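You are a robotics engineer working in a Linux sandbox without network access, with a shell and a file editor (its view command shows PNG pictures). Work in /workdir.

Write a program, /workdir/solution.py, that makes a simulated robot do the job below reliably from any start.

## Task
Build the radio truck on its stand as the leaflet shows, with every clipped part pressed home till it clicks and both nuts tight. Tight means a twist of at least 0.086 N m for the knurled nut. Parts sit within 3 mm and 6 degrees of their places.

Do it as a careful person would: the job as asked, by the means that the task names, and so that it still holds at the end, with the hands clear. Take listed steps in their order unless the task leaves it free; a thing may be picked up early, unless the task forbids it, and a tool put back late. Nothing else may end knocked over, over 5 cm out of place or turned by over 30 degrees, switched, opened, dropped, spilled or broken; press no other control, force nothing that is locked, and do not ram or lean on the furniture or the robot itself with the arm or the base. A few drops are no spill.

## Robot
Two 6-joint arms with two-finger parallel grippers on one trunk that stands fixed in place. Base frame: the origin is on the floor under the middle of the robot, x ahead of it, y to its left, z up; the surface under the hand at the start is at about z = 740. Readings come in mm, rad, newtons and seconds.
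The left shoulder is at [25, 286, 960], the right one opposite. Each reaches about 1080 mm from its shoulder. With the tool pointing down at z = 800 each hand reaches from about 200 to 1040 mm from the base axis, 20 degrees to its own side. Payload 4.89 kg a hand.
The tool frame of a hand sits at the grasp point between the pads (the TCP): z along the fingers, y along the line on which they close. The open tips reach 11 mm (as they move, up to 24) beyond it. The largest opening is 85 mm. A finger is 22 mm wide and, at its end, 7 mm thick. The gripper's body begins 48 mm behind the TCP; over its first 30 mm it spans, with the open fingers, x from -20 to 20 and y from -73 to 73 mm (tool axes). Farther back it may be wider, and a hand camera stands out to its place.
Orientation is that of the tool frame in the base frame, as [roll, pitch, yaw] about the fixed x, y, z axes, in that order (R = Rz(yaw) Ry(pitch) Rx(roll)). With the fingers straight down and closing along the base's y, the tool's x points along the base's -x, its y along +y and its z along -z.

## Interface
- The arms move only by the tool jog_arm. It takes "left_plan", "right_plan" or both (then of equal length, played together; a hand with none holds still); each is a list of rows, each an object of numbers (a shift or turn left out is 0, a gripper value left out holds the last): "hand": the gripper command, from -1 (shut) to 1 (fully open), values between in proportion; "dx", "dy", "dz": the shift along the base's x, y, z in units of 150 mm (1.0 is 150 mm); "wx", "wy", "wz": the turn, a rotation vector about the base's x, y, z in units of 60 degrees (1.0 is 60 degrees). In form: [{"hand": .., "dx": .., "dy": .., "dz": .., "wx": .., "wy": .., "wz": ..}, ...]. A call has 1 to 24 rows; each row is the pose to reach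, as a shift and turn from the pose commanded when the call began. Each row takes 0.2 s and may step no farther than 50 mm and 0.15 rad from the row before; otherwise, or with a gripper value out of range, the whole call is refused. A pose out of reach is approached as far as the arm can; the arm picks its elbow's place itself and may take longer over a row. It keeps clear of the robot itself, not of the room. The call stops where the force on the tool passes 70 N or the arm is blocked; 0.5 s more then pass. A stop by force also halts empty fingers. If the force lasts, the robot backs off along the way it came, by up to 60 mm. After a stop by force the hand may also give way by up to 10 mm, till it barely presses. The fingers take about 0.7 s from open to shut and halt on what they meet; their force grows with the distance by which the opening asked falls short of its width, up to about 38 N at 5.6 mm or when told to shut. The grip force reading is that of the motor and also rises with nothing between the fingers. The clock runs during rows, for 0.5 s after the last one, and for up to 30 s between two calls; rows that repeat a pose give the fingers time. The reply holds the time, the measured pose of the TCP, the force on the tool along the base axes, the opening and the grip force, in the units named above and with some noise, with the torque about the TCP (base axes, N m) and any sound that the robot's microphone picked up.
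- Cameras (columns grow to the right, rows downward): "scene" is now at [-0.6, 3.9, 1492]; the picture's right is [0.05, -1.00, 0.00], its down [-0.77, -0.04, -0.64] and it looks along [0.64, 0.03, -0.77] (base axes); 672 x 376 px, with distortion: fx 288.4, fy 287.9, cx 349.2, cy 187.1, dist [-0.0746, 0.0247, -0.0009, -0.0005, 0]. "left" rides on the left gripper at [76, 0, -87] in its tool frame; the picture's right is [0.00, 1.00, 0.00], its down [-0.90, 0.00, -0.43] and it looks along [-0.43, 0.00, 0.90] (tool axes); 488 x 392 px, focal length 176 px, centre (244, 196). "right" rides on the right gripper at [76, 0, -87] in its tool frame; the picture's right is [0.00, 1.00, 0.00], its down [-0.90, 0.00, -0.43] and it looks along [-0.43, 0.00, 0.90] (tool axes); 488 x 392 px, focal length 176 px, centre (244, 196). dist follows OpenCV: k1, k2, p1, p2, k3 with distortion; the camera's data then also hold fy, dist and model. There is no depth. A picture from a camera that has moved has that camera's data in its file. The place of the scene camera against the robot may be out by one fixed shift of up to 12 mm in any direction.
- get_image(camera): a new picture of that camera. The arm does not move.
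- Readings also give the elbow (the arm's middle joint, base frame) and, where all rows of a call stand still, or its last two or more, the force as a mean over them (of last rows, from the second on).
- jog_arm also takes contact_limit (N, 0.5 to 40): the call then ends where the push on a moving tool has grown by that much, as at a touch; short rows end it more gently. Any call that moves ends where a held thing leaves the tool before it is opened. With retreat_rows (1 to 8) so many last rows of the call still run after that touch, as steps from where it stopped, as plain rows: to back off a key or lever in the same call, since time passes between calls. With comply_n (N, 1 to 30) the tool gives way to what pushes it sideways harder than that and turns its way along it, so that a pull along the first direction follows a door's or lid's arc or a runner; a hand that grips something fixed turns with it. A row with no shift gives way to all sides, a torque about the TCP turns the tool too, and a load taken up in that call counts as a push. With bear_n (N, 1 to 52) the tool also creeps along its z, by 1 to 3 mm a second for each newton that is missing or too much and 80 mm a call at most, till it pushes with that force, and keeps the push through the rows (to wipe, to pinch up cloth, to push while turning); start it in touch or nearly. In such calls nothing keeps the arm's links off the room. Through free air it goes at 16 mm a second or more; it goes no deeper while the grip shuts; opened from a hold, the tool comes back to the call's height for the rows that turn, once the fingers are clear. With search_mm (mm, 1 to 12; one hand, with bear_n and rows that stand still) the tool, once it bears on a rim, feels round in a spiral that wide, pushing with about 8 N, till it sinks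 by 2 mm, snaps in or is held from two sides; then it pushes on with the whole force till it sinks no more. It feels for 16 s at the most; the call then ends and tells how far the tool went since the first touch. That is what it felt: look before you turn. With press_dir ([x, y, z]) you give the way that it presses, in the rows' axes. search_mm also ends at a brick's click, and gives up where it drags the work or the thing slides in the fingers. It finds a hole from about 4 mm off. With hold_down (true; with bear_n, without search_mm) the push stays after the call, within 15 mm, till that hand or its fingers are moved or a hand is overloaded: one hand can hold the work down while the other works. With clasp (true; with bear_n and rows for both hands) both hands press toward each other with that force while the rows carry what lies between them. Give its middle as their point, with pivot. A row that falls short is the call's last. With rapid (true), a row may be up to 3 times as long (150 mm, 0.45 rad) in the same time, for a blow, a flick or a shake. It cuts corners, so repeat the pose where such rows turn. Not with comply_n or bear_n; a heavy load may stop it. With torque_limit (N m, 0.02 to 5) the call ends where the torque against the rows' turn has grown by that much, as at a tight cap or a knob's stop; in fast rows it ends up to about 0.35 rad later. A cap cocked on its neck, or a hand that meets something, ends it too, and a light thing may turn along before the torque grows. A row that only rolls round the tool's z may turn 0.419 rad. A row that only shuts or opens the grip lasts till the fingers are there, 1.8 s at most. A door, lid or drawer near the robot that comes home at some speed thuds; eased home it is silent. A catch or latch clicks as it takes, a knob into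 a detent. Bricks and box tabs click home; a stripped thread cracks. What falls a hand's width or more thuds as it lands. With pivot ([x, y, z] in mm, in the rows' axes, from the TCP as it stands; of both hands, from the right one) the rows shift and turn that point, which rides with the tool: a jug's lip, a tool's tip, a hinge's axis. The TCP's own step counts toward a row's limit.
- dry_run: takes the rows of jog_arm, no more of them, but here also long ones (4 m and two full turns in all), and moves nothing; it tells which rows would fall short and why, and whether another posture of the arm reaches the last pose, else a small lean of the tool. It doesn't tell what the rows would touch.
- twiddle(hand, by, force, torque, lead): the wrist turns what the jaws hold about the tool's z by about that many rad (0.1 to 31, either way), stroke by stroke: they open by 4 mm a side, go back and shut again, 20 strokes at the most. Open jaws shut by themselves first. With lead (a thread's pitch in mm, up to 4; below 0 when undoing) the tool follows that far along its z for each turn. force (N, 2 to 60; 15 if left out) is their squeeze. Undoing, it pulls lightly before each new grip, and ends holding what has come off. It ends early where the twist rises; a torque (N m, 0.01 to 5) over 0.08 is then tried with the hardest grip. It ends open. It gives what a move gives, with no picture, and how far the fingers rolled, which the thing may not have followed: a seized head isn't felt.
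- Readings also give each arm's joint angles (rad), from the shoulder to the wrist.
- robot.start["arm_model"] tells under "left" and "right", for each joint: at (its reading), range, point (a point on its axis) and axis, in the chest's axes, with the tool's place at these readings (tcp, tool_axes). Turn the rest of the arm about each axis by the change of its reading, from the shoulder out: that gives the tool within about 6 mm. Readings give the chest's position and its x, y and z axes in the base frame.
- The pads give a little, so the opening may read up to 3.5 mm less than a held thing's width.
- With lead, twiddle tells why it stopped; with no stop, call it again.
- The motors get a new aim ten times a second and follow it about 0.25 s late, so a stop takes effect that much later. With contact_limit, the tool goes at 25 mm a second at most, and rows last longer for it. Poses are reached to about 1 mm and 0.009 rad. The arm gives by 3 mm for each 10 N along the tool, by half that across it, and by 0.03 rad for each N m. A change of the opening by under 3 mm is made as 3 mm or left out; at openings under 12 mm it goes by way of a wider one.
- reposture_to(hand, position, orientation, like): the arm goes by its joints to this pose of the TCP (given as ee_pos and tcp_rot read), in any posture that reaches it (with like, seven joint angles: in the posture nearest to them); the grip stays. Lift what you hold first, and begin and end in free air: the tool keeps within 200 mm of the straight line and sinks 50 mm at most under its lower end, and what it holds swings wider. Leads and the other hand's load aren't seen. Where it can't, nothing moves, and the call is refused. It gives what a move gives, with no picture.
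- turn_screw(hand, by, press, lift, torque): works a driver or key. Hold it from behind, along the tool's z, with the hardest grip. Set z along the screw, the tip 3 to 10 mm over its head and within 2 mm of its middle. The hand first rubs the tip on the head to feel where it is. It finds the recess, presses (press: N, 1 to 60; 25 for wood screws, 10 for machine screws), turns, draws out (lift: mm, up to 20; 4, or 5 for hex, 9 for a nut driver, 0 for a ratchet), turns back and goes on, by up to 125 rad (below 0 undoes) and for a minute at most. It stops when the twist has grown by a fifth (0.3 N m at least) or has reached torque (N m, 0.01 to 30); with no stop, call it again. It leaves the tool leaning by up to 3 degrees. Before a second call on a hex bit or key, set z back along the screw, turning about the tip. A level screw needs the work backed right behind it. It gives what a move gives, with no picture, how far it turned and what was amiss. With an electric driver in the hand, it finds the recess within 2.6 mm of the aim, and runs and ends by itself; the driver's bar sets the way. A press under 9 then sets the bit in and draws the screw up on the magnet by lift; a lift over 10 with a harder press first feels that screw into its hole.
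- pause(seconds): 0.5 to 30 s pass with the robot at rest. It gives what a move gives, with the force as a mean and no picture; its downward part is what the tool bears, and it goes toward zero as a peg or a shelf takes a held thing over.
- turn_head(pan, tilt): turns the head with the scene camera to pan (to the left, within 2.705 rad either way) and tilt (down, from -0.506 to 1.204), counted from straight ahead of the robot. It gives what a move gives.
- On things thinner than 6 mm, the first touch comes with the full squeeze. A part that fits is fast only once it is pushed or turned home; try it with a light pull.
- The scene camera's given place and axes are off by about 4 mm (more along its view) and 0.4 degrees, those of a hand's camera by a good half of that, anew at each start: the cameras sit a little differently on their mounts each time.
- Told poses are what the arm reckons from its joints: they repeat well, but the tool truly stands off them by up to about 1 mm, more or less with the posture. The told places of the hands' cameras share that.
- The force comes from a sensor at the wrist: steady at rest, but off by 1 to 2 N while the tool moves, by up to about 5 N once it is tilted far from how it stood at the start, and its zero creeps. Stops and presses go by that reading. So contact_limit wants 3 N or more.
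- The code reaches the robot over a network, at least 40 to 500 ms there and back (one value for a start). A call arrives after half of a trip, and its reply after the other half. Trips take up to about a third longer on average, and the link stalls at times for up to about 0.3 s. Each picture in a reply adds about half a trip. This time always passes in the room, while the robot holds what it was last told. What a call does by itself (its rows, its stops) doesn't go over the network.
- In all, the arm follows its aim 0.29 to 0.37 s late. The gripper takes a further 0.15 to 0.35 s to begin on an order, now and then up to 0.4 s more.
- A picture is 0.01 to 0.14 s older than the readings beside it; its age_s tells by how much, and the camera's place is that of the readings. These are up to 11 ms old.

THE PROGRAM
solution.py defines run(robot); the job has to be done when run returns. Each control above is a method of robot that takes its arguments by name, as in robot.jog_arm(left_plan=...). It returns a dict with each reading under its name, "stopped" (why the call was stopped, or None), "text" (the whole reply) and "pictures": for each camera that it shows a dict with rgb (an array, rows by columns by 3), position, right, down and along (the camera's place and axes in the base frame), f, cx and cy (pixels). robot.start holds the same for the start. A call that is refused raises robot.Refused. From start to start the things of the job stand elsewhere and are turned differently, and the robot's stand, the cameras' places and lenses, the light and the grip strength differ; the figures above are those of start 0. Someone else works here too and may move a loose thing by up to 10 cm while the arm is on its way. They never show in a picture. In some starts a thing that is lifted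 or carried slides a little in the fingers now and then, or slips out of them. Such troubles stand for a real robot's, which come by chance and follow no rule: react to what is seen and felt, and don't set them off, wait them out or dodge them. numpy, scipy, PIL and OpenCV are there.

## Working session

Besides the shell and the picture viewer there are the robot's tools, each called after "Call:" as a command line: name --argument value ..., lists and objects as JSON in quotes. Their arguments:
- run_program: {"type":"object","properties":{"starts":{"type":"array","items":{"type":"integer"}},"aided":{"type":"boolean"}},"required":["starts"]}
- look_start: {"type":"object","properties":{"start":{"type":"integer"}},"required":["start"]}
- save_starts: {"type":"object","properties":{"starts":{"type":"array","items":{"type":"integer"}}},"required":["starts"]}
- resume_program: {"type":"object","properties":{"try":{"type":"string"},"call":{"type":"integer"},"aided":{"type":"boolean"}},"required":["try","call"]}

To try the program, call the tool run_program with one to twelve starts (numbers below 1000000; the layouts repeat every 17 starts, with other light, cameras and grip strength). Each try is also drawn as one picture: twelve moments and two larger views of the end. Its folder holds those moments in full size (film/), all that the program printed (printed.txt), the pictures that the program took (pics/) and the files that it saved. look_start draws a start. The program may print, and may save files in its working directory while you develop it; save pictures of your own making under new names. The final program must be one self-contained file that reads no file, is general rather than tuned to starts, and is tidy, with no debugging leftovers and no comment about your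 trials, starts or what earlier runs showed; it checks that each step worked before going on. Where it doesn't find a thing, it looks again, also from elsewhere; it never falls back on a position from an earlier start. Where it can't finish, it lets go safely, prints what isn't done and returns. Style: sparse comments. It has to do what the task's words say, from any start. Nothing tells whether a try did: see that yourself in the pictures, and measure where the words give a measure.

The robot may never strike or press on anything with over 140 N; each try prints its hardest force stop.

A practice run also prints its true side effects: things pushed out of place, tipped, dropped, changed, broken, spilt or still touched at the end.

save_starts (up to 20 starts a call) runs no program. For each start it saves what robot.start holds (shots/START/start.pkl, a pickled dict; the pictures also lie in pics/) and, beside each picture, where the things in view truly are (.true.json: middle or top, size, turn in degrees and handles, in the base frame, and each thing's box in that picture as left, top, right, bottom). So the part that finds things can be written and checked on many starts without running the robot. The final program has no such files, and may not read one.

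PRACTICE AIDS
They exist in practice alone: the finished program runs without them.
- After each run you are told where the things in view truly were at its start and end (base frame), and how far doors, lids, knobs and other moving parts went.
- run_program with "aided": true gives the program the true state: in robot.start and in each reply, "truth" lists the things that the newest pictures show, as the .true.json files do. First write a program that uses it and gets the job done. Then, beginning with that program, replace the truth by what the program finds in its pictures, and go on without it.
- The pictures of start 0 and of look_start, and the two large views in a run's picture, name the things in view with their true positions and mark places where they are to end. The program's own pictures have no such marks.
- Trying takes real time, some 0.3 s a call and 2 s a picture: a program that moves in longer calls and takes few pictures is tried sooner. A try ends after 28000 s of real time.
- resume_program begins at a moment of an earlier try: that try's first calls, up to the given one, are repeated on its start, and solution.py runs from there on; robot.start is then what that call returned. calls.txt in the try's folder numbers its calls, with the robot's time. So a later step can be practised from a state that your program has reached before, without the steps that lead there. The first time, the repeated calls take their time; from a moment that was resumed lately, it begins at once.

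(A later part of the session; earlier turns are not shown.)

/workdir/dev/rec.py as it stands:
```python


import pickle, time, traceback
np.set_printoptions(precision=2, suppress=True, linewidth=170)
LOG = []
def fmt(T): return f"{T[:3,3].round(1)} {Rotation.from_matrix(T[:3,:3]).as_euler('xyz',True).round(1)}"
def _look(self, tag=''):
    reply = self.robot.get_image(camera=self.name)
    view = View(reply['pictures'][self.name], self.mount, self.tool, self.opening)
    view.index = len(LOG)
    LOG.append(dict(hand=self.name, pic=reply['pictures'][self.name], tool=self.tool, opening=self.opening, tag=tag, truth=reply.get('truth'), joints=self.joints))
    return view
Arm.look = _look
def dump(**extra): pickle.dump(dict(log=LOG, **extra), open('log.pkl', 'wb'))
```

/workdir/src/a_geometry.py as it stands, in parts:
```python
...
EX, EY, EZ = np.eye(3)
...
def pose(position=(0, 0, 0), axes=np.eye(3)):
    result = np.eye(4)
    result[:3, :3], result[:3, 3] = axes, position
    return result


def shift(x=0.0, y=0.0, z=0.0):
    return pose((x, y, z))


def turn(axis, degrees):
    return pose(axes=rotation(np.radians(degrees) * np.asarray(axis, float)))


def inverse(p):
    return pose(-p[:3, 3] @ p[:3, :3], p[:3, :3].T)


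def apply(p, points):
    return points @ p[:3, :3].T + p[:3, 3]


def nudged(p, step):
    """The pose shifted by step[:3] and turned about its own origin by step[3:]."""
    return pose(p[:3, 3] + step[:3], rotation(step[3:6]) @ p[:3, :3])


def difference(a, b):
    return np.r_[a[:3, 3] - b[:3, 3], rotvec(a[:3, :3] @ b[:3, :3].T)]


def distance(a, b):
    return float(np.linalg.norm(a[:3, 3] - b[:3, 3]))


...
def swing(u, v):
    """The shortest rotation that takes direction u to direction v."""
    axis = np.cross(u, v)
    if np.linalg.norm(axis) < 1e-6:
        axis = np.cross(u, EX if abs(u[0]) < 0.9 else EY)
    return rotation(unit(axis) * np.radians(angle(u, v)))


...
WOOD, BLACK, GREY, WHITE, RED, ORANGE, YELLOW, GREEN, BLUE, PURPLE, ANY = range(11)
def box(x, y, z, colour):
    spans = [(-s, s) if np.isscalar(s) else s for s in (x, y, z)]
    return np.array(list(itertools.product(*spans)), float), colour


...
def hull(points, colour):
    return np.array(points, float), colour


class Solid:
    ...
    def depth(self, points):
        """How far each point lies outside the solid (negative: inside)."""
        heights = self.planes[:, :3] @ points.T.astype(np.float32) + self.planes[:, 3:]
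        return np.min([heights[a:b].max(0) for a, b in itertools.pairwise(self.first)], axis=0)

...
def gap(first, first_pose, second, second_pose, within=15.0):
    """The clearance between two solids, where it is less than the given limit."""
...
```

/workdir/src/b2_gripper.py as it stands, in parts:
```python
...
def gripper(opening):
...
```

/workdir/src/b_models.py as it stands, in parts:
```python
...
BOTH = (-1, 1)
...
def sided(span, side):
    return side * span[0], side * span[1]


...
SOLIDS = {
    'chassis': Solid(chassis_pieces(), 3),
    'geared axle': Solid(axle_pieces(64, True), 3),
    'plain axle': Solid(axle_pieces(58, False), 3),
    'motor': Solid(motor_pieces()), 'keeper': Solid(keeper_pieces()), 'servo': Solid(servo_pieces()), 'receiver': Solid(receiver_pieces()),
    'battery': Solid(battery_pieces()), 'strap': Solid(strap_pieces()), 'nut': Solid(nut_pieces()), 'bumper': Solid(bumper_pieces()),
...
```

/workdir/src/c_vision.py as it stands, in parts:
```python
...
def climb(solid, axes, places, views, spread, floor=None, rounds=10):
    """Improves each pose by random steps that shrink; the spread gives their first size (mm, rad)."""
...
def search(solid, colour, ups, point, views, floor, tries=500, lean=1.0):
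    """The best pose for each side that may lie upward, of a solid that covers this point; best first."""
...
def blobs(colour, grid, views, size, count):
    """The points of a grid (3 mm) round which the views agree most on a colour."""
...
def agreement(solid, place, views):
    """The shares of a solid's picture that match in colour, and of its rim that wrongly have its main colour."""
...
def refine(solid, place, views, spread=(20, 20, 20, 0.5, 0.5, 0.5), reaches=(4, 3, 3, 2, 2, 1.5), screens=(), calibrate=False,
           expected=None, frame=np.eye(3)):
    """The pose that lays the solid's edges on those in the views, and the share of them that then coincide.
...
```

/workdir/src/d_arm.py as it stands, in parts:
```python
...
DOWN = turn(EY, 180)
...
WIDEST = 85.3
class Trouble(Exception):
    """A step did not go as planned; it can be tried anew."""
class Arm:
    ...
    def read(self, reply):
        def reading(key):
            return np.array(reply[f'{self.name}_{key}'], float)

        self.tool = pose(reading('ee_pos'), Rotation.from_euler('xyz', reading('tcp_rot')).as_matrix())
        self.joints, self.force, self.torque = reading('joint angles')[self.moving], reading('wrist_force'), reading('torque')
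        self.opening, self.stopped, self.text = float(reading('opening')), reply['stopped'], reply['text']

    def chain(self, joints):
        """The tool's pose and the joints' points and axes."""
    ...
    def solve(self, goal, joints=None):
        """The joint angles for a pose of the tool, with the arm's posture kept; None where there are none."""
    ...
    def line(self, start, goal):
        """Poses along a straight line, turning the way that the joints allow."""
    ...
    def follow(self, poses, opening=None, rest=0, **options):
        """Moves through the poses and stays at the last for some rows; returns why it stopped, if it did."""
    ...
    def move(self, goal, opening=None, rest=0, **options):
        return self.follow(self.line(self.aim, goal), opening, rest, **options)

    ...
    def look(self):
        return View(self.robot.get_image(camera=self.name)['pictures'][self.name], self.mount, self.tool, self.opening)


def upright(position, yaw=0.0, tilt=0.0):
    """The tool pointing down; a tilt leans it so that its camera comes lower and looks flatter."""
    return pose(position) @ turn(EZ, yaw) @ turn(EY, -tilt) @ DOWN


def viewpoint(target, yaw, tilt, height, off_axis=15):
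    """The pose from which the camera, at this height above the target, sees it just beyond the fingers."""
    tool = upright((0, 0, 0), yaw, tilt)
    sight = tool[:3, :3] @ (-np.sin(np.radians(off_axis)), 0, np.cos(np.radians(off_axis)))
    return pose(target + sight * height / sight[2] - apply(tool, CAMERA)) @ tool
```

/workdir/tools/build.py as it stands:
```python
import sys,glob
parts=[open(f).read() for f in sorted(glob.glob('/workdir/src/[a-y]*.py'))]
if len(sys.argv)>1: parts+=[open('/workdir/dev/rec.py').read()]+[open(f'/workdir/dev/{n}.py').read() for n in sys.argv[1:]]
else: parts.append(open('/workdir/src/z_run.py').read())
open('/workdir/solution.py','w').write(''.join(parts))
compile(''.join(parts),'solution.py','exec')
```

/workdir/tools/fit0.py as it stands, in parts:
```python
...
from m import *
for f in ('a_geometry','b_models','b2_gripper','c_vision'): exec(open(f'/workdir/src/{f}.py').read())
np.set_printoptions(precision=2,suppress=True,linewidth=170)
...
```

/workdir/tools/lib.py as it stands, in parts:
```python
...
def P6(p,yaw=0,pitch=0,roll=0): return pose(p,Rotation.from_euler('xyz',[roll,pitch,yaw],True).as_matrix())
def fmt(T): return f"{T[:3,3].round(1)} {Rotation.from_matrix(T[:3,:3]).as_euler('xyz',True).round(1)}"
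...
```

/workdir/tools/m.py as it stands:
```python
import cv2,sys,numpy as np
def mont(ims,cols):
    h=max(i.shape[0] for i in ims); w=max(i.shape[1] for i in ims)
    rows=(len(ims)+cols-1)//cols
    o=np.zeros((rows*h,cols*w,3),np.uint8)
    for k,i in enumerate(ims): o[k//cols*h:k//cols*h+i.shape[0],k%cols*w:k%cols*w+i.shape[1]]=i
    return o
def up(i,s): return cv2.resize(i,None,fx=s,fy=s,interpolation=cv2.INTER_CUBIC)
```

View /workdir/v/a.png

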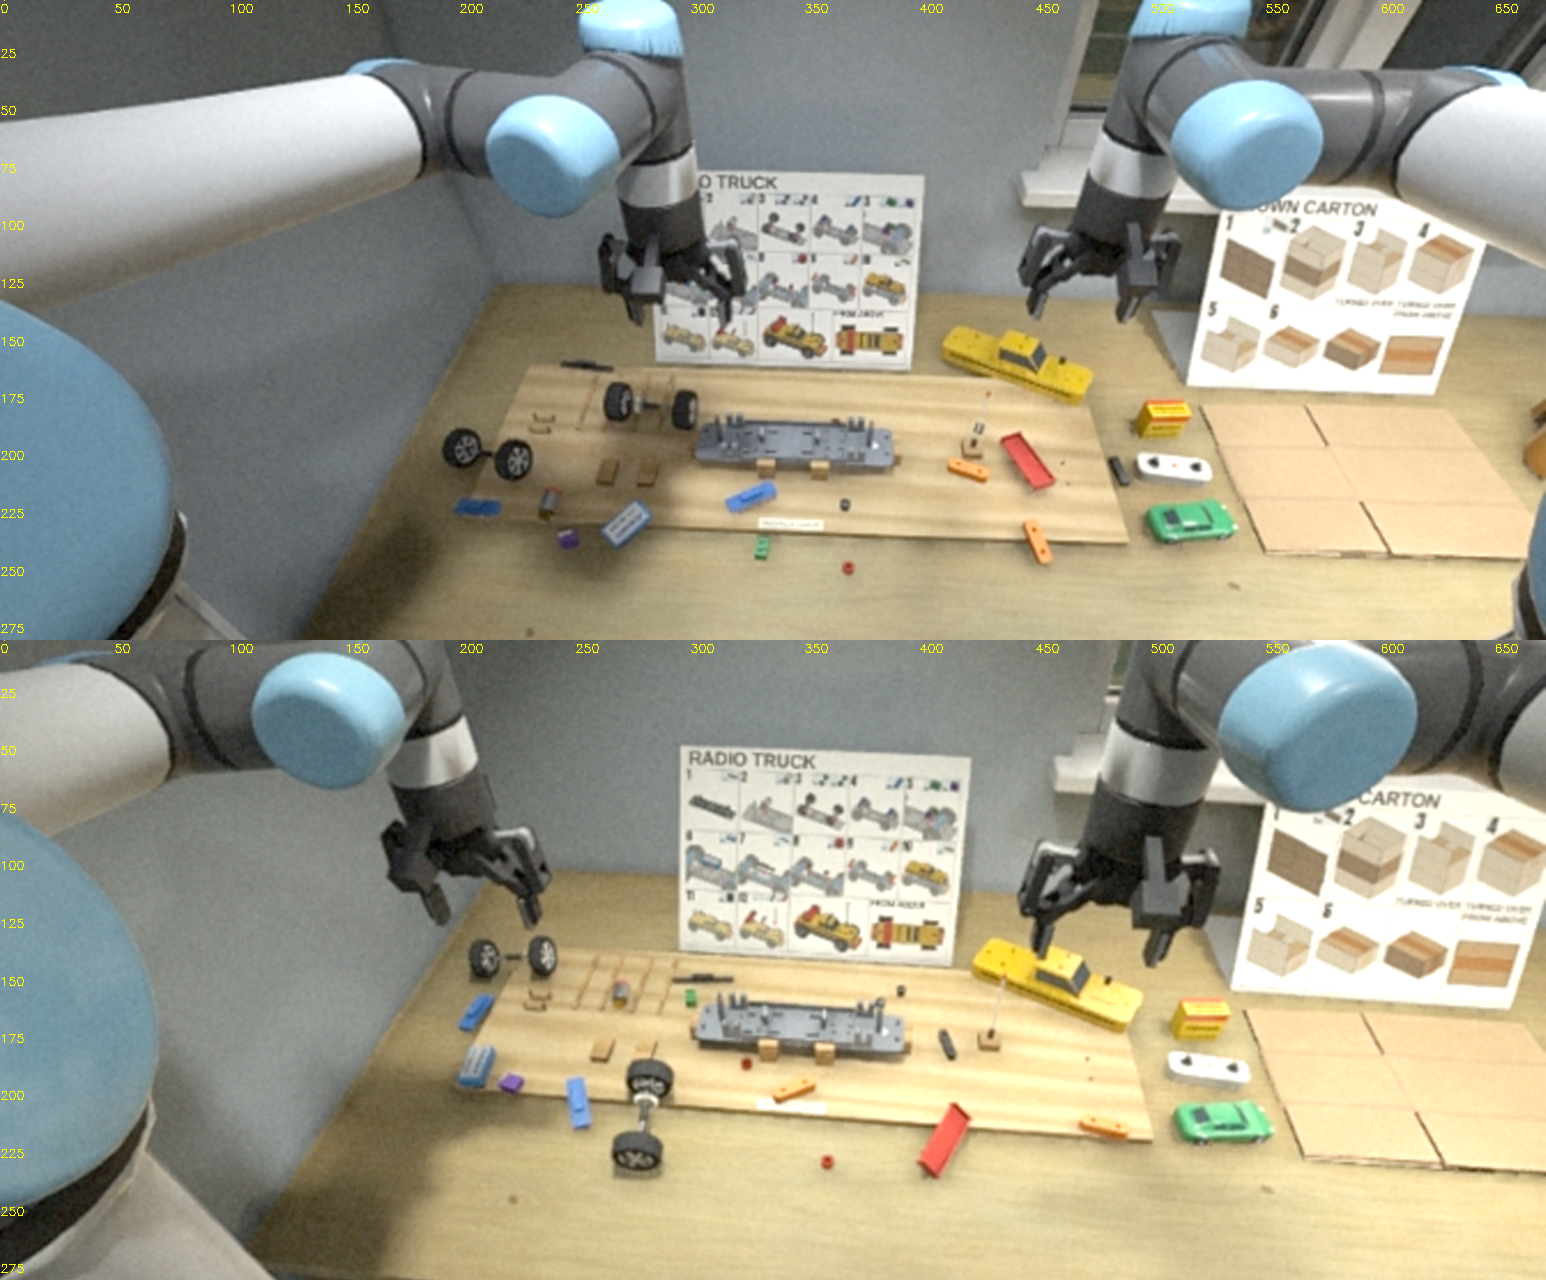

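```bash
cd /workdir; cat > src/b3_bench.py <<'E'


# ---------------------------------------------------------------- the workplace, seen from the chassis on its stand

TABLE, BOARD_TOP = -40.3, -26.3
BOARD_SPAN = np.array([(-449, -128), (449, 172)])


def easel(x, foot):
    return hull([(end, y, z) for end in x for y, z in ((foot, TABLE), (foot + 165, 230), (foot + 220, TABLE))], WHITE)


def fixture_pieces():
    def block(x, y, height):
        return box(x, y, (BOARD_TOP, BOARD_TOP + height), WOOD)

    pieces = [box(*BOARD_SPAN.T, (TABLE, BOARD_TOP), WOOD), block((241, 270), (3, 31), 15)]
    pieces += [block((x - 3.5, x + 3.5), (32, 152), 3) for x in (-329, -290, -244, -205)]
    pieces += [block((-401, -366), (y - 3, y + 3), 12) for y in (25, 48)] + [block((x - 12, x + 12), (-68, -28), 10) for x in (-263, -205)]
    pieces += [block((383, 387), (y - 2, y + 2), 8) for y in (0, -36)]
    for side in BOTH:
        pieces += [block(sided((26, 50), side), 46, 23.6), block(sided((138.5, 150), side), 15, 31)]
        pieces += [block(sided((26, 50), side), sided((34.5, 46), end), 31) for end in BOTH]
    return pieces


FIXTURES = Solid(fixture_pieces(), 4)
NEIGHBOURS = Solid([box((485, 610), (-135, -75), (TABLE, 0), GREEN), box((488, 592), (-22, 22), (TABLE, -3), WHITE),
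                    box((492, 558), (68, 108), (TABLE, 18), YELLOW)], 4)
ROOM = Solid([box((-900, 1500), (-900, 900), (-80, TABLE), WOOD), box((-900, -625), (-900, 900), (TABLE, 1200), GREY),
              box((-900, 1500), (375, 900), (TABLE, 1200), GREY), box((295, 1500), (265, 400), (185, 255), WHITE),
              easel((-255, 190), 178), easel((605, 1060), 158)], 40)
E
cat > src/e_scene.py <<'E'


# ---------------------------------------------------------------- what stands where, and the ways between

class Thing:
    def __init__(self, kind, place):
        self.kind, self.solid, self.place = kind, SOLIDS[kind], place

    @property
    def middle(self):
        return apply(self.place, self.solid.middle)


def levelled(place):
    return pose(place[:3, 3], swing(place[:3, 2], EZ) @ place[:3, :3])


class Scene:
    def __init__(self, truck):
        self.truck, self.room = truck, levelled(truck)
        self.loose, self.fitted = [], []
        self.table = truck[2, 3] + TABLE

    def floor(self, points):
        board = levelled(self.truck)
        local = (points[..., :2] - board[:2, 3]) @ board[:2, :2]
        return self.table + (BOARD_TOP - TABLE) * ((local > BOARD_SPAN[0]) & (local < BOARD_SPAN[1])).all(-1)

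    def built(self):
        """The truck so far; the places of fitted things count from the chassis."""
        return [(SOLIDS['chassis'], self.truck)] + [(thing.solid, self.truck @ thing.place) for thing in self.fitted]

    def obstacles(self, without=None):
        fixed = [(ROOM, self.room), (NEIGHBOURS, self.room), (FIXTURES, levelled(self.truck))]
        return fixed + self.built() + [(thing.solid, thing.place) for thing in self.loose if thing is not without]


def clearance(solid, place, obstacles, within=15.0):
    lowest = apply(place, solid.corners)[:, 2].min()
    for other, other_place in obstacles:
        if other_place[2, :3] @ other.middle + abs(other_place[2, :3]) @ (other.high - other.middle) + other_place[2, 3] > lowest - within:
            within = gap(solid, place, other, other_place, within)
            if within < 0:
                break
    return within


def arm_clearance(arm, tool, scene):
    """How far the forearm and wrist stay from the room and from the tops of things; negative out of reach."""
    joints = arm.solve(tool)
    if joints is None:
        return -99.0
    points = arm.chain(joints)[1]
    points = np.vstack([np.linspace(points[2], points[3], 5), points[4:]])
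    return min(ROOM.depth(apply(inverse(scene.room), points)).min(), points[:, 2].min() - scene.table - 75) - 62


def at_height(tool, height):
    return shift(z=max(0.0, height - tool[2, 3])) @ tool


def find_way(arm, scene, goal, opening, load=None):
    """Poses that lead up, across and down to the goal, as low as keeps the hand and its load clear."""
    carried = [(gripper(round(opening)), np.eye(4))] + ([load] if load else [])
    obstacles = scene.obstacles()

    def room_at(tool):
        return min(clearance(solid, tool @ place, obstacles) for solid, place in carried)

    def lowest(tool):
        return min(apply(tool @ place, solid.corners)[:, 2].min() for solid, place in carried)

    margin = min(12, room_at(arm.aim) - 0.5, room_at(goal) - 0.5)
    for height in [0] + list(scene.table + np.arange(110, 420, 40)):
        corners = [arm.aim, at_height(arm.aim, height), at_height(goal, height), goal]
        try:
            legs = [arm.line(a, b) if not np.allclose(a, b) else [] for a, b in itertools.pairwise(corners)]
        except Trouble:
            continue
        if distance(corners[1], corners[2]) > 40 and min(map(lowest, corners[1:2] + legs[1])) < scene.table + 82:
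            continue
        way = [arm.aim] + sum(legs, [])
        between = [nudged(a, share * difference(b, a)) for a, b in itertools.pairwise(way) for share in (1 / 3, 2 / 3, 1)]
        if all(room_at(tool) >= margin for tool in between) and all(arm_clearance(arm, tool, scene) > -8 for tool in way[1:]):
            return way[1:] or [goal]
    return None
E
cat > src/f_look.py <<'E'


# ---------------------------------------------------------------- looking

def parking(arm):
    return upright((320, 350 * arm.side, 1100))


class Looker:
    def __init__(self, robot):
        self.arms = [Arm(robot, 'left'), Arm(robot, 'right')]
        self.scene = None
        self.views = []

    def travel(self, arm, goal, opening=None, load=None, rest=1):
        for other in self.arms:
            if other is not arm and distance(other.aim, parking(other)) > 5:
                self.go(other, parking(other), WIDEST)
        self.go(arm, goal, opening, load, rest)

    def go(self, arm, goal, opening=None, load=None, rest=0):
        way = find_way(arm, self.scene, goal, arm.opening if opening is None else opening, load)
        if way is None:
            raise Trouble(f'the {arm.name} arm has no clear way')
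        if arm.follow(way, opening, rest):
            raise Trouble(f'the {arm.name} arm was stopped: {arm.stopped}')

    def can_stand(self, arm, tool):
        return arm_clearance(arm, tool, self.scene) > 0 and clearance(gripper(85), tool, self.scene.obstacles()) > 12

    def look_from(self, arm, tool):
        self.travel(arm, tool, WIDEST, rest=2)
        return arm.look()

    def find_truck(self):
        chassis = SOLIDS['chassis']
        table = 740.0
        grid = np.stack(np.meshgrid(np.arange(300, 950, 3.0), np.arange(-450, 450, 3.0), [table - TABLE]), -1)[:, :, 0]
        for x, y in ((480, 200), (400, 170), (560, 260)):
            for arm in self.arms:
                arm.move(at_height(arm.aim, table + 310), WIDEST)
                arm.move(upright((x, y * arm.side, table + 310)), rest=1)
            views = [arm.look() for arm in self.arms]
            places = [search(chassis, GREY, [EZ], point, views, lambda _: table - TABLE + chassis.low[2], 2000, 0)[0][1]
                      for point in blobs(GREY, grid, views, 60, 5)]
            scores = [np.subtract(*agreement(chassis, place, views)) for place in places]
            if max(scores, default=0) > 0.5:
                place = places[np.argmax(scores)]
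                return place if place[0, 1] > 0 else place @ turn(EZ, 180)
        raise Trouble('the chassis is not to be seen')

    def calibrate(self, arm):
        """Looks at the chassis from all round, which places both it and the camera on its mount."""
        chassis, truck = SOLIDS['chassis'], self.scene.truck
        views = []
        for yaw, tilt, height in ((-140, 20, 180), (-85, 28, 165), (-30, 0, 260), (25, 15, 185), (80, 28, 165), (135, 0, 200)):
            for less in (0, 15, 30):
                tool = viewpoint(truck[:3, 3], arm.side * (yaw - less * np.sign(yaw)), tilt, height)
                if self.can_stand(arm, tool):
                    views.append(self.look_from(arm, tool))
                    break
        axes, places, _ = climb(chassis, truck[None, :3, :3], truck[None, :3, 3], views, (3, 3, 2, 0, 0, 0.02), rounds=15)
        place = pose(places[0], axes[0])
        ways = [refine(chassis, place @ turn(EZ, half), views, (9, 9, 9, 0.01, 0.01, 0.1), (6, 5, 4, 3, 2)) for half in (0, 180)]
        place = max(ways, key=lambda way: way[1])[0]
        place, support = refine(chassis, place, views, (9, 9, 9, 0.01, 0.01, 0.1), (5, 4, 3, 3, 2, 2, 1.5), calibrate=True)
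        print('calibrated', arm.name, len(views), fmt(place), [round(w[1], 2) for w in ways], round(support, 2), arm.mount * [1, 1, 1, 1e3, 1e3, 1e3])
        self.scene.truck, self.scene.table = place, place[2, 3] + TABLE
        return views

    def survey(self, arm):
        views = []
        for row, y in enumerate((-95, 55, 205)):
            for x in (90, 245, 400)[::1 - 2 * (row % 2)]:
                for lean in (0, 10, 20):
                    tool = pose(apply(self.scene.room, np.array([-arm.side * x, y, 165]))) @ turn(EX, lean * arm.side) @ DOWN
                    if self.can_stand(arm, tool):
                        views.append(self.look_from(arm, tool))
                        break
        return views
E
cat > dev/survey.py <<'E'
def run(robot):
    t0=time.time()
    k=Looker(robot); Ts={}; idx={}
    try:
        k.scene=Scene(k.find_truck())
        k.scene.loose.append(Thing('aerial',k.scene.truck@shift(255,17,-11)))
        for a in k.arms:
            idx['cal'+a.name]=[v.index for v in k.calibrate(a)]; Ts[a.name]=k.scene.truck
            idx['sur'+a.name]=[v.index for v in k.survey(a)]
    finally:
        dump(T=Ts,mount={a.name:a.mount for a in k.arms},start=robot.start,idx=idx); print(len(LOG),time.time()-t0,time.process_time())
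E
cat > tools/mock.py <<'E'
import pickle,numpy as np
from scipy.spatial.transform import Rotation as R_
class Mock:
    class Refused(Exception): pass
    def __init__(s,k):
        s.start=pickle.load(open(f'/workdir/shots/{k}/start.pkl','rb')); s.r=dict(s.start); s.calls=0; s.rows=0
    def jog_arm(s,**kw):
        s.calls+=1
        for h in ('left','right'):
            if h+'_plan' in kw:
                rows=kw[h+'_plan']; assert 1<=len(rows)<=24; s.rows+=len(rows); pp=np.zeros(3); pw=R_.identity()
                for r in rows:
                    p=np.array([r['dx'],r['dy'],r['dz']])*150; w=R_.from_rotvec(np.array([r['wx'],r['wy'],r['wz']])*np.pi/3)
                    assert np.linalg.norm(p-pp)<=50 and (w*pw.inv()).magnitude()<=.15; pp,pw=p,w
                s.r[h+'_ee_pos']=np.array(s.r[h+'_ee_pos'])+p; s.r[h+'_tcp_rot']=(w*R_.from_euler('xyz',s.r[h+'_tcp_rot'])).as_euler('xyz')
                if 'hand' in r: s.r[h+'_opening']=42.65*(r['hand']+1)
        return s.r
    def get_image(s,camera): return s.start
E
cat > /tmp/l.py <<'E'
exec(open('/workdir/tools/lib.py').read())
from mock import Mock
for k,T in ((0,P6((583,40,780.3),-90)),(7,P6((579,-9,780.3),-90)),(5,P6((733,90,780.3),-90))):
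    t0=time.time(); r=Mock(k); K=Looker(r); K.scene=Scene(T); K.scene.loose.append(Thing('aerial',T@shift(255,17,-11)))
    for a in K.arms: a.move(at_height(a.aim,1050)); a.move(upright((480,200*a.side,1050)))
    for a in K.arms:
        for yaw, tilt, height in ((-140, 20, 180), (-85, 28, 165), (-30, 0, 260), (25, 15, 185), (80, 28, 165), (135, 0, 200)):
            tool = viewpoint(T[:3, 3], a.side * yaw, tilt, height); ok=K.can_stand(a,tool); print(int(ok),end=' ')
            if ok: K.look_from(a,tool)
        print(len(K.survey(a)),r.calls,r.rows,round(time.time()-t0,1))
E
python /tmp/l.py
```

```text
Traceback (most recent call last):
  File "/tmp/l.py", line 1, in <module>
    exec(open('/workdir/tools/lib.py').read())
    ~~~~^^^^^^^^^^^^^^^^^^^^^^^^^^^^^^^^^^^^^^
  File "<string>", line 3, in <module>
  File "/workdir/src/b3_bench.py", line 27, in <module>
    FIXTURES = Solid(fixture_pieces(), 4)
                     ~~~~~~~~~~~~~~^^
  File "/workdir/src/b3_bench.py", line 21, in fixture_pieces
    for side in BOTH:
                ^^^^
NameError: name 'BOTH' is not defined
```

```bash
cd /workdir; mv src/b_models.py src/b1_models.py; sed -i "s/'b_models'/'b1_models'/" tools/fit0.py; python /tmp/l.py
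```

```text
1 1 1 1 1 1 9 20 150 0.5
1 1 1 1 1 1 8 35 294 0.9
1 1 1 1 1 1 9 20 152 0.4
1 1 1 1 1 1 8 35 295 0.9
1 1 1 1 1 1 8 19 146 0.5
1 1 1 1 0 1 6 31 277 0.9
```

```bash
cd /workdir; python tools/build.py survey
```

```text
(no output)
```

Call:
run_program --starts '[0,1,2,3,4,5,6,7]' --aided true

```text
start 0: the program ran to its end; ended at 122 s after 66 calls; force stops 0; side effects: none; picture: runs/009_start0/film.png
truly, at the start (base frame, mm): geared axle middle [643.0, 257.0, 784.0], turned -7.0 degrees; plain axle middle [546.0, 477.0, 778.0], turned -17.0 degrees; battery pack middle [450.0, 255.0, 762.0], turned 134.0 degrees; battery strap middle [750.0, 391.0, 760.0], turned -97.0 degrees; truck body middle [783.0, -307.0, 780.0], turned -119.0 degrees; truck motor middle [472.0, 368.0, 766.0], turned 88.0 degrees; axle keeper middle [499.0, 95.0, 766.0], turned 31.0 degrees; axle keeper middle [467.0, 470.0, 759.0], turned 171.0 degrees; steering servo middle [427.0, 333.0, 755.0], turned 109.0 degrees; receiver middle [429.0, 75.0, 748.0], turned 174.0 degrees; knurled nut middle [406.0, -38.0, 746.0], turned 69.0 degrees; knurled nut middle [639.0, -17.0, 760.0], turned 81.0 degrees; bumper middle [559.0, -204.0, 762.0], turned 159.0 degrees; bumper middle [449.0, -282.0, 760.0], turned -71.0 degrees; post stopper middle [640.0, -230.0, 761.0], turned 103.0 degrees; post stopper middle [495.0, -32.0, 761.0], turned 117.0 degrees
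truly, at the end (base frame, mm): geared axle middle [643.0, 257.0, 784.0], turned -7.0 degrees; plain axle middle [546.0, 477.0, 778.0], turned -17.0 degrees; battery pack middle [450.0, 255.0, 762.0], turned 134.0 degrees; battery strap middle [750.0, 391.0, 760.0], turned -97.0 degrees; truck body middle [783.0, -307.0, 780.0], turned -119.0 degrees; truck motor middle [472.0, 368.0, 766.0], turned 88.0 degrees; axle keeper middle [499.0, 95.0, 766.0], turned 31.0 degrees; axle keeper middle [467.0, 470.0, 759.0], turned 171.0 degrees; steering servo middle [427.0, 333.0, 755.0], turned 109.0 degrees; receiver middle [429.0, 75.0, 748.0], turned 174.0 degrees; knurled nut middle [406.0, -38.0, 746.0], turned 69.0 degrees; knurled nut middle [639.0, -17.0, 760.0], turned 81.0 degrees; bumper middle [559.0, -204.0, 762.0], turned 159.0 degrees; bumper middle [449.0, -282.0, 760.0], turned -71.0 degrees; post stopper middle [640.0, -230.0, 761.0], turned 103.0 degrees; spoiler middle [567.0, -285.0, 771.0], turned 113.0 degrees
calibrated left 6 [583.4  40.5 780.6] [  0.1   0.1 -90.3] [0.44, 0.39] 0.6 [ 0.67  0.56  2.53  2.67 -2.46 -1.04]
calibrated right 6 [583.3  38.9 777. ] [ -0.3   0.9 -90.3] [0.32, 0.3] 0.42 [-0.9   1.47  0.22 15.11  6.31  9.34]
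31 76.27068996429443 3.44255625

start 1: the program ran to its end; ended at 106 s after 66 calls; force stops 0; side effects: none; picture: runs/009_start1/film.png
truly, at the start (base frame, mm): geared axle middle [725.0, 215.0, 784.0], turned -90.0 degrees; plain axle middle [815.0, 315.0, 778.0], turned 109.0 degrees; battery pack middle [461.0, 206.0, 749.0], turned -15.0 degrees; battery strap middle [735.0, -126.0, 760.0], turned -53.0 degrees; truck body middle [816.0, -340.0, 783.0], turned 136.0 degrees; truck motor middle [531.0, 364.0, 766.0], turned -42.0 degrees; axle keeper middle [469.0, -25.0, 752.0], turned -46.0 degrees; axle keeper middle [597.0, 427.0, 759.0], turned -164.0 degrees; steering servo middle [466.0, 277.0, 746.0], turned -147.0 degrees; receiver middle [545.0, 16.0, 762.0], turned -95.0 degrees; knurled nut middle [458.0, 156.0, 746.0], turned 66.0 degrees; knurled nut middle [672.0, -309.0, 760.0], turned 179.0 degrees; bumper middle [487.0, -257.0, 748.0], turned 3.0 degrees; bumper middle [541.0, -409.0, 762.0], turned 6.0 degrees; post stopper middle [560.0, 107.0, 761.0], turned 151.0 degrees; post stopper middle [675.0, 132.0, 761.0], turned -37.0 degrees
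truly, at the end (base frame, mm): geared axle middle [725.0, 215.0, 784.0], turned -90.0 degrees; plain axle middle [815.0, 315.0, 778.0], turned 109.0 degrees; battery pack middle [461.0, 206.0, 749.0], turned -15.0 degrees; battery strap middle [735.0, -126.0, 760.0], turned -53.0 degrees; truck body middle [816.0, -340.0, 783.0], turned 136.0 degrees; truck motor middle [531.0, 364.0, 766.0], turned -42.0 degrees; axle keeper middle [469.0, -25.0, 752.0], turned -46.0 degrees; axle keeper middle [597.0, 427.0, 759.0], turned -164.0 degrees; steering servo middle [466.0, 277.0, 746.0], turned -147.0 degrees; receiver middle [545.0, 16.0, 762.0], turned -95.0 degrees; knurled nut middle [458.0, 156.0, 746.0], turned 66.0 degrees; knurled nut middle [672.0, -309.0, 760.0], turned 179.0 degrees; bumper middle [487.0, -257.0, 748.0], turned 3.0 degrees; bumper middle [541.0, -409.0, 762.0], turned 6.0 degrees; post stopper middle [560.0, 107.0, 761.0], turned 151.0 degrees; post stopper middle [675.0, 132.0, 761.0], turned -37.0 degrees
calibrated left 6 [632.5  -9.8 779.9] [ -0.    0.  -89.8] [0.44, 0.4] 0.61 [-1.35  1.27 -0.33  0.41 -0.63  0.51]
calibrated right 6 [633.2 -10.5 781.1] [ -0.   -0.  -89.8] [0.49, 0.42] 0.67 [ 0.52 -0.18 -0.51  2.55  0.05 -2.62]
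31 71.31697249412537 3.663562158

start 2: the program ran to its end; ended at 99 s after 66 calls; force stops 0; side effects: none; picture: runs/009_start2/film.png
truly, at the start (base frame, mm): geared axle middle [450.0, 191.0, 770.0], turned -166.0 degrees; plain axle middle [725.0, 300.0, 784.0], turned -90.0 degrees; battery pack middle [477.0, 384.0, 756.0], turned 49.0 degrees; battery strap middle [545.0, 30.0, 760.0], turned 58.0 degrees; truck body middle [743.0, -315.0, 784.0], turned -90.0 degrees; truck motor middle [750.0, 372.0, 766.0], turned 170.0 degrees; axle keeper middle [675.0, 440.0, 759.0], turned 130.0 degrees; axle keeper middle [587.0, 200.0, 766.0], turned 165.0 degrees; steering servo middle [501.0, 457.0, 746.0], turned -9.0 degrees; receiver middle [546.0, 464.0, 753.0], turned 161.0 degrees; knurled nut middle [543.0, 145.0, 760.0], turned 79.0 degrees; knurled nut middle [576.0, -252.0, 760.0], turned -41.0 degrees; bumper middle [477.0, 7.0, 748.0], turned -37.0 degrees; bumper middle [479.0, -89.0, 749.0], turned 65.0 degrees; post stopper middle [678.0, -313.0, 761.0], turned 129.0 degrees; spoiler middle [834.0, -328.0, 757.0], turned -9.0 degrees
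truly, at the end (base frame, mm): geared axle middle [450.0, 191.0, 770.0], turned -166.0 degrees; plain axle middle [725.0, 300.0, 784.0], turned -90.0 degrees; battery pack middle [477.0, 384.0, 756.0], turned 49.0 degrees; battery strap middle [545.0, 30.0, 760.0], turned 58.0 degrees; truck body middle [743.0, -315.0, 784.0], turned -90.0 degrees; truck motor middle [750.0, 372.0, 766.0], turned 170.0 degrees; axle keeper middle [675.0, 440.0, 759.0], turned 130.0 degrees; axle keeper middle [587.0, 200.0, 766.0], turned 165.0 degrees; steering servo middle [501.0, 457.0, 746.0], turned -9.0 degrees; receiver middle [546.0, 464.0, 753.0], turned 161.0 degrees; knurled nut middle [543.0, 145.0, 760.0], turned 79.0 degrees; knurled nut middle [576.0, -252.0, 760.0], turned -41.0 degrees; bumper middle [477.0, 7.0, 748.0], turned -37.0 degrees; bumper middle [479.0, -89.0, 749.0], turned 65.0 degrees; post stopper middle [792.0, -66.0, 761.0], turned 94.0 degrees; post stopper middle [678.0, -313.0, 761.0], turned 129.0 degrees
calibrated left 6 [633.8 -10.3 771. ] [-1.7  0.8 89.6] [0.3, 0.3] 0.35 [ 1.04 -1.11  2.49 10.6  -5.35 -2.68]
calibrated right 6 [633.7 -12.  776.7] [  1.1  -0.9 -89.9] [0.33, 0.34] 0.46 [ 0.63  3.42  0.56 11.3   6.14 -2.51]
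31 70.67310690879822 3.41469957

start 3: the program ran to its end; ended at 93 s after 62 calls; force stops 0; side effects: none; picture: runs/009_start3/film.png
truly, at the start (base frame, mm): geared axle middle [510.0, 355.0, 770.0], turned 177.0 degrees; plain axle middle [802.0, 83.0, 784.0], turned -163.0 degrees; battery pack middle [685.0, 333.0, 763.0], turned 166.0 degrees; battery strap middle [547.0, 165.0, 759.0], turned -3.0 degrees; truck body middle [793.0, -315.0, 784.0], turned -90.0 degrees; truck motor middle [502.0, 228.0, 752.0], turned 50.0 degrees; axle keeper middle [804.0, 428.0, 766.0], turned 113.0 degrees; axle keeper middle [798.0, 200.0, 766.0], turned -57.0 degrees; steering servo middle [750.0, 301.0, 760.0], turned 83.0 degrees; receiver middle [535.0, 121.0, 748.0], turned -11.0 degrees; knurled nut middle [924.0, -272.0, 746.0], turned 165.0 degrees; knurled nut middle [621.0, 80.0, 760.0], turned 75.0 degrees; bumper middle [704.0, -218.0, 762.0], turned -32.0 degrees; bumper middle [814.0, -41.0, 762.0], turned 2.0 degrees; post stopper middle [642.0, -145.0, 761.0], turned 78.0 degrees; post stopper middle [573.0, -216.0, 761.0], turned 95.0 degrees
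truly, at the end (base frame, mm): geared axle middle [510.0, 355.0, 770.0], turned 177.0 degrees; plain axle middle [802.0, 83.0, 784.0], turned -163.0 degrees; battery pack middle [685.0, 333.0, 763.0], turned 166.0 degrees; battery strap middle [547.0, 165.0, 759.0], turned -3.0 degrees; truck body middle [793.0, -315.0, 784.0], turned -90.0 degrees; truck motor middle [502.0, 228.0, 752.0], turned 50.0 degrees; axle keeper middle [804.0, 428.0, 766.0], turned 113.0 degrees; axle keeper middle [798.0, 200.0, 766.0], turned -57.0 degrees; steering servo middle [750.0, 301.0, 760.0], turned 83.0 degrees; receiver middle [535.0, 121.0, 748.0], turned -11.0 degrees; knurled nut middle [924.0, -272.0, 746.0], turned 165.0 degrees; knurled nut middle [621.0, 80.0, 760.0], turned 75.0 degrees; bumper middle [704.0, -218.0, 762.0], turned -32.0 degrees; bumper middle [814.0, -41.0, 762.0], turned 2.0 degrees; post stopper middle [573.0, -216.0, 761.0], turned 95.0 degrees; spoiler middle [712.0, -342.0, 771.0], turned -169.0 degrees
calibrated left 6 [683.   -9.3 781. ] [  0.   0. -90.] [0.39, 0.37] 0.64 [-1.32  0.5   2.16  2.25 -3.25  0.55]
calibrated right 6 [682.7  -8.2 778.1] [  1.2  -0.5 -89.5] [0.36, 0.34] 0.44 [-0.23  2.62  0.3  20.35  0.36 -2.55]
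29 67.14006662368774 3.635078009

start 4: the program ran to its end; ended at 92 s after 60 calls; force stops 0; side effects: none; picture: runs/009_start4/film.png
truly, at the start (base frame, mm): geared axle middle [825.0, 315.0, 784.0], turned -90.0 degrees; plain axle middle [872.0, 442.0, 784.0], turned -128.0 degrees; battery pack middle [588.0, 202.0, 758.0], turned 168.0 degrees; battery strap middle [796.0, 195.0, 760.0], turned -116.0 degrees; truck body middle [844.0, -262.0, 784.0], turned -91.0 degrees; truck motor middle [672.0, 618.0, 752.0], turned -86.0 degrees; axle keeper middle [592.0, 339.0, 752.0], turned -1.0 degrees; axle keeper middle [563.0, 426.0, 752.0], turned 107.0 degrees; steering servo middle [865.0, 159.0, 760.0], turned -45.0 degrees; receiver middle [657.0, 223.0, 762.0], turned -88.0 degrees; knurled nut middle [807.0, 68.0, 760.0], turned 74.0 degrees; knurled nut middle [726.0, -78.0, 760.0], turned 155.0 degrees; bumper middle [656.0, -161.0, 762.0], turned -69.0 degrees; bumper middle [593.0, -18.0, 757.0], turned -38.0 degrees; post stopper middle [548.0, 1.0, 747.0], turned -66.0 degrees; spoiler middle [725.0, -240.0, 771.0], turned -135.0 degrees
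truly, at the end (base frame, mm): geared axle middle [825.0, 315.0, 784.0], turned -90.0 degrees; plain axle middle [872.0, 442.0, 784.0], turned -128.0 degrees; battery pack middle [588.0, 202.0, 758.0], turned 168.0 degrees; battery strap middle [796.0, 195.0, 760.0], turned -116.0 degrees; truck body middle [844.0, -262.0, 784.0], turned -91.0 degrees; axle keeper middle [592.0, 339.0, 752.0], turned -1.0 degrees; axle keeper middle [563.0, 426.0, 752.0], turned 107.0 degrees; steering servo middle [865.0, 159.0, 760.0], turned -45.0 degrees; receiver middle [657.0, 223.0, 762.0], turned -88.0 degrees; knurled nut middle [807.0, 68.0, 760.0], turned 74.0 degrees; knurled nut middle [726.0, -78.0, 760.0], turned 155.0 degrees; bumper middle [656.0, -161.0, 762.0], turned -69.0 degrees; bumper middle [593.0, -18.0, 757.0], turned -38.0 degrees; post stopper middle [548.0, 1.0, 747.0], turned -66.0 degrees; post stopper middle [803.0, 119.0, 761.0], turned -70.0 degrees; spoiler middle [725.0, -240.0, 771.0], turned -135.0 degrees
calibrated left 6 [733.4  87.  779.7] [  0.6  -0.6 -90.5] [0.33, 0.29] 0.49 [ 2.13  0.79  0.33  1.02 -4.02  3.81]
calibrated right 6 [732.7  90.7 781. ] [  0.1  -0.1 -90. ] [0.38, 0.38] 0.56 [ 1.    0.3   0.76 -1.94  3.66 -2.36]
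28 66.26005268096924 3.41131542

start 5: the program ran to its end; ended at 103 s after 60 calls; force stops 0; side effects: none; picture: runs/009_start5/film.png
truly, at the start (base frame, mm): geared axle middle [566.0, 264.0, 778.0], turned -86.0 degrees; plain axle middle [844.0, 534.0, 778.0], turned -1.0 degrees; battery pack middle [636.0, 511.0, 763.0], turned -175.0 degrees; battery strap middle [843.0, 246.0, 760.0], turned 97.0 degrees; truck body middle [872.0, -266.0, 784.0], turned -118.0 degrees; truck motor middle [788.0, 355.0, 766.0], turned 99.0 degrees; axle keeper middle [592.0, 359.0, 759.0], turned -68.0 degrees; axle keeper middle [749.0, 562.0, 752.0], turned -97.0 degrees; steering servo middle [614.0, 457.0, 760.0], turned 167.0 degrees; receiver middle [795.0, 254.0, 762.0], turned 14.0 degrees; knurled nut middle [538.0, 37.0, 746.0], turned 131.0 degrees; knurled nut middle [674.0, 155.0, 760.0], turned -128.0 degrees; bumper middle [636.0, 88.0, 762.0], turned -148.0 degrees; bumper middle [612.0, -297.0, 762.0], turned -13.0 degrees; post stopper middle [841.0, -44.0, 761.0], turned -176.0 degrees; post stopper middle [811.0, -15.0, 761.0], turned -13.0 degrees
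truly, at the end (base frame, mm): geared axle middle [566.0, 264.0, 778.0], turned -86.0 degrees; plain axle middle [844.0, 534.0, 778.0], turned -1.0 degrees; battery pack middle [636.0, 511.0, 763.0], turned -175.0 degrees; battery strap middle [843.0, 246.0, 760.0], turned 97.0 degrees; truck body middle [872.0, -266.0, 784.0], turned -118.0 degrees; truck motor middle [788.0, 355.0, 766.0], turned 99.0 degrees; axle keeper middle [592.0, 359.0, 759.0], turned -68.0 degrees; axle keeper middle [749.0, 562.0, 752.0], turned -97.0 degrees; steering servo middle [614.0, 457.0, 760.0], turned 167.0 degrees; receiver middle [795.0, 254.0, 762.0], turned 14.0 degrees; knurled nut middle [538.0, 37.0, 746.0], turned 131.0 degrees; knurled nut middle [674.0, 155.0, 760.0], turned -128.0 degrees; bumper middle [636.0, 88.0, 762.0], turned -148.0 degrees; bumper middle [612.0, -297.0, 762.0], turned -13.0 degrees; post stopper middle [841.0, -44.0, 761.0], turned -176.0 degrees; post stopper middle [811.0, -15.0, 761.0], turned -13.0 degrees
calibrated left 6 [733.2  89.7 780. ] [ -0.1  -0.1 -90.1] [0.35, 0.32] 0.49 [ 0.28  0.75 -2.37 -1.72  3.16  2.86]
calibrated right 6 [736.5  87.5 777.3] [  1.6   0.6 -90. ] [0.27, 0.26] 0.31 [ 0.2   0.58 -0.87  7.01 -3.12  5.57]
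28 73.8242130279541 3.53994934

start 6: the program ran to its end; ended at 91 s after 66 calls; force stops 0; side effects: none; picture: runs/009_start6/film.png
truly, at the start (base frame, mm): geared axle middle [417.0, 251.0, 778.0], turned -79.0 degrees; plain axle middle [702.0, 437.0, 784.0], turned -101.0 degrees; battery pack middle [696.0, 525.0, 763.0], turned -25.0 degrees; battery strap middle [669.0, -28.0, 760.0], turned -101.0 degrees; truck body middle [696.0, -243.0, 784.0], turned 88.0 degrees; truck motor middle [502.0, 566.0, 752.0], turned 63.0 degrees; axle keeper middle [566.0, 441.0, 765.0], turned -176.0 degrees; axle keeper middle [427.0, 109.0, 752.0], turned 165.0 degrees; steering servo middle [652.0, 212.0, 760.0], turned 129.0 degrees; receiver middle [483.0, 378.0, 762.0], turned -105.0 degrees; knurled nut middle [717.0, 187.0, 760.0], turned -60.0 degrees; knurled nut middle [702.0, 144.0, 760.0], turned -100.0 degrees; bumper middle [516.0, 99.0, 762.0], turned -83.0 degrees; bumper middle [432.0, -121.0, 756.0], turned 67.0 degrees; post stopper middle [638.0, 161.0, 761.0], turned 148.0 degrees; post stopper middle [766.0, -169.0, 747.0], turned -158.0 degrees
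truly, at the end (base frame, mm): geared axle middle [417.0, 251.0, 778.0], turned -79.0 degrees; plain axle middle [702.0, 437.0, 784.0], turned -101.0 degrees; battery pack middle [696.0, 525.0, 763.0], turned -25.0 degrees; battery strap middle [669.0, -28.0, 760.0], turned -101.0 degrees; truck body middle [696.0, -243.0, 784.0], turned 88.0 degrees; truck motor middle [502.0, 566.0, 752.0], turned 63.0 degrees; axle keeper middle [566.0, 441.0, 765.0], turned -176.0 degrees; axle keeper middle [427.0, 109.0, 752.0], turned 165.0 degrees; steering servo middle [652.0, 212.0, 760.0], turned 129.0 degrees; receiver middle [483.0, 378.0, 762.0], turned -105.0 degrees; knurled nut middle [717.0, 187.0, 760.0], turned -60.0 degrees; knurled nut middle [702.0, 144.0, 760.0], turned -100.0 degrees; bumper middle [516.0, 99.0, 762.0], turned -83.0 degrees; bumper middle [432.0, -121.0, 756.0], turned 67.0 degrees; post stopper middle [766.0, -169.0, 747.0], turned -158.0 degrees; spoiler middle [470.0, -200.0, 771.0], turned -67.0 degrees
calibrated left 6 [583.2  90.2 780.6] [ -0.   -0.1 -89.9] [0.53, 0.44] 0.62 [ 0.54 -0.19  1.11  2.03  0.8  -0.92]
calibrated right 6 [581.8  89.6 780.6] [  0.   -0.1 -89.7] [0.49, 0.44] 0.69 [ 0.36 -0.11 -1.15  1.5  -0.17 -5.58]
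31 71.80852150917053 3.454071968

start 7: the program ran to its end; ended at 88 s after 66 calls; force stops 0; side effects: none; picture: runs/009_start7/film.png
truly, at the start (base frame, mm): geared axle middle [675.0, 215.0, 784.0], turned -90.0 degrees; plain axle middle [403.0, 310.0, 777.0], turned 117.0 degrees; battery pack middle [498.0, 462.0, 757.0], turned -107.0 degrees; battery strap middle [499.0, 40.0, 760.0], turned 37.0 degrees; truck body middle [784.0, -348.0, 782.0], turned 170.0 degrees; truck motor middle [633.0, 437.0, 766.0], turned -96.0 degrees; axle keeper middle [408.0, 4.0, 752.0], turned 40.0 degrees; axle keeper middle [610.0, 298.0, 766.0], turned 100.0 degrees; steering servo middle [422.0, 151.0, 746.0], turned -109.0 degrees; receiver middle [778.0, 299.0, 748.0], turned 114.0 degrees; knurled nut middle [475.0, 146.0, 760.0], turned 77.0 degrees; knurled nut middle [720.0, 82.0, 760.0], turned 32.0 degrees; bumper middle [413.0, -79.0, 748.0], turned 170.0 degrees; bumper middle [651.0, -133.0, 762.0], turned 176.0 degrees; post stopper middle [750.0, -176.0, 761.0], turned -147.0 degrees; post stopper middle [590.0, -447.0, 761.0], turned -176.0 degrees
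truly, at the end (base frame, mm): geared axle middle [675.0, 215.0, 784.0], turned -90.0 degrees; plain axle middle [403.0, 310.0, 777.0], turned 117.0 degrees; battery pack middle [498.0, 462.0, 757.0], turned -107.0 degrees; battery strap middle [499.0, 40.0, 760.0], turned 37.0 degrees; truck body middle [784.0, -348.0, 782.0], turned 170.0 degrees; truck motor middle [633.0, 437.0, 766.0], turned -96.0 degrees; axle keeper middle [408.0, 4.0, 752.0], turned 40.0 degrees; axle keeper middle [610.0, 298.0, 766.0], turned 100.0 degrees; steering servo middle [422.0, 151.0, 746.0], turned -109.0 degrees; receiver middle [778.0, 299.0, 748.0], turned 114.0 degrees; knurled nut middle [475.0, 146.0, 760.0], turned 77.0 degrees; knurled nut middle [720.0, 82.0, 760.0], turned 32.0 degrees; bumper middle [413.0, -79.0, 748.0], turned 170.0 degrees; bumper middle [651.0, -133.0, 762.0], turned 176.0 degrees; post stopper middle [750.0, -176.0, 761.0], turned -147.0 degrees; post stopper middle [590.0, -447.0, 761.0], turned -176.0 degrees
calibrated left 6 [582.5 -10.1 780.2] [ -0.    0.  -90.1] [0.44, 0.4] 0.67 [-0.03  2.02  1.39  0.64 -1.68 -3.15]
calibrated right 6 [583.5 -12.1 778.4] [  0.2   0.5 -89.9] [0.26, 0.26] 0.35 [-3.41  5.6  -0.81 13.46  7.21  5.63]
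31 65.12773060798645 3.56770868
```

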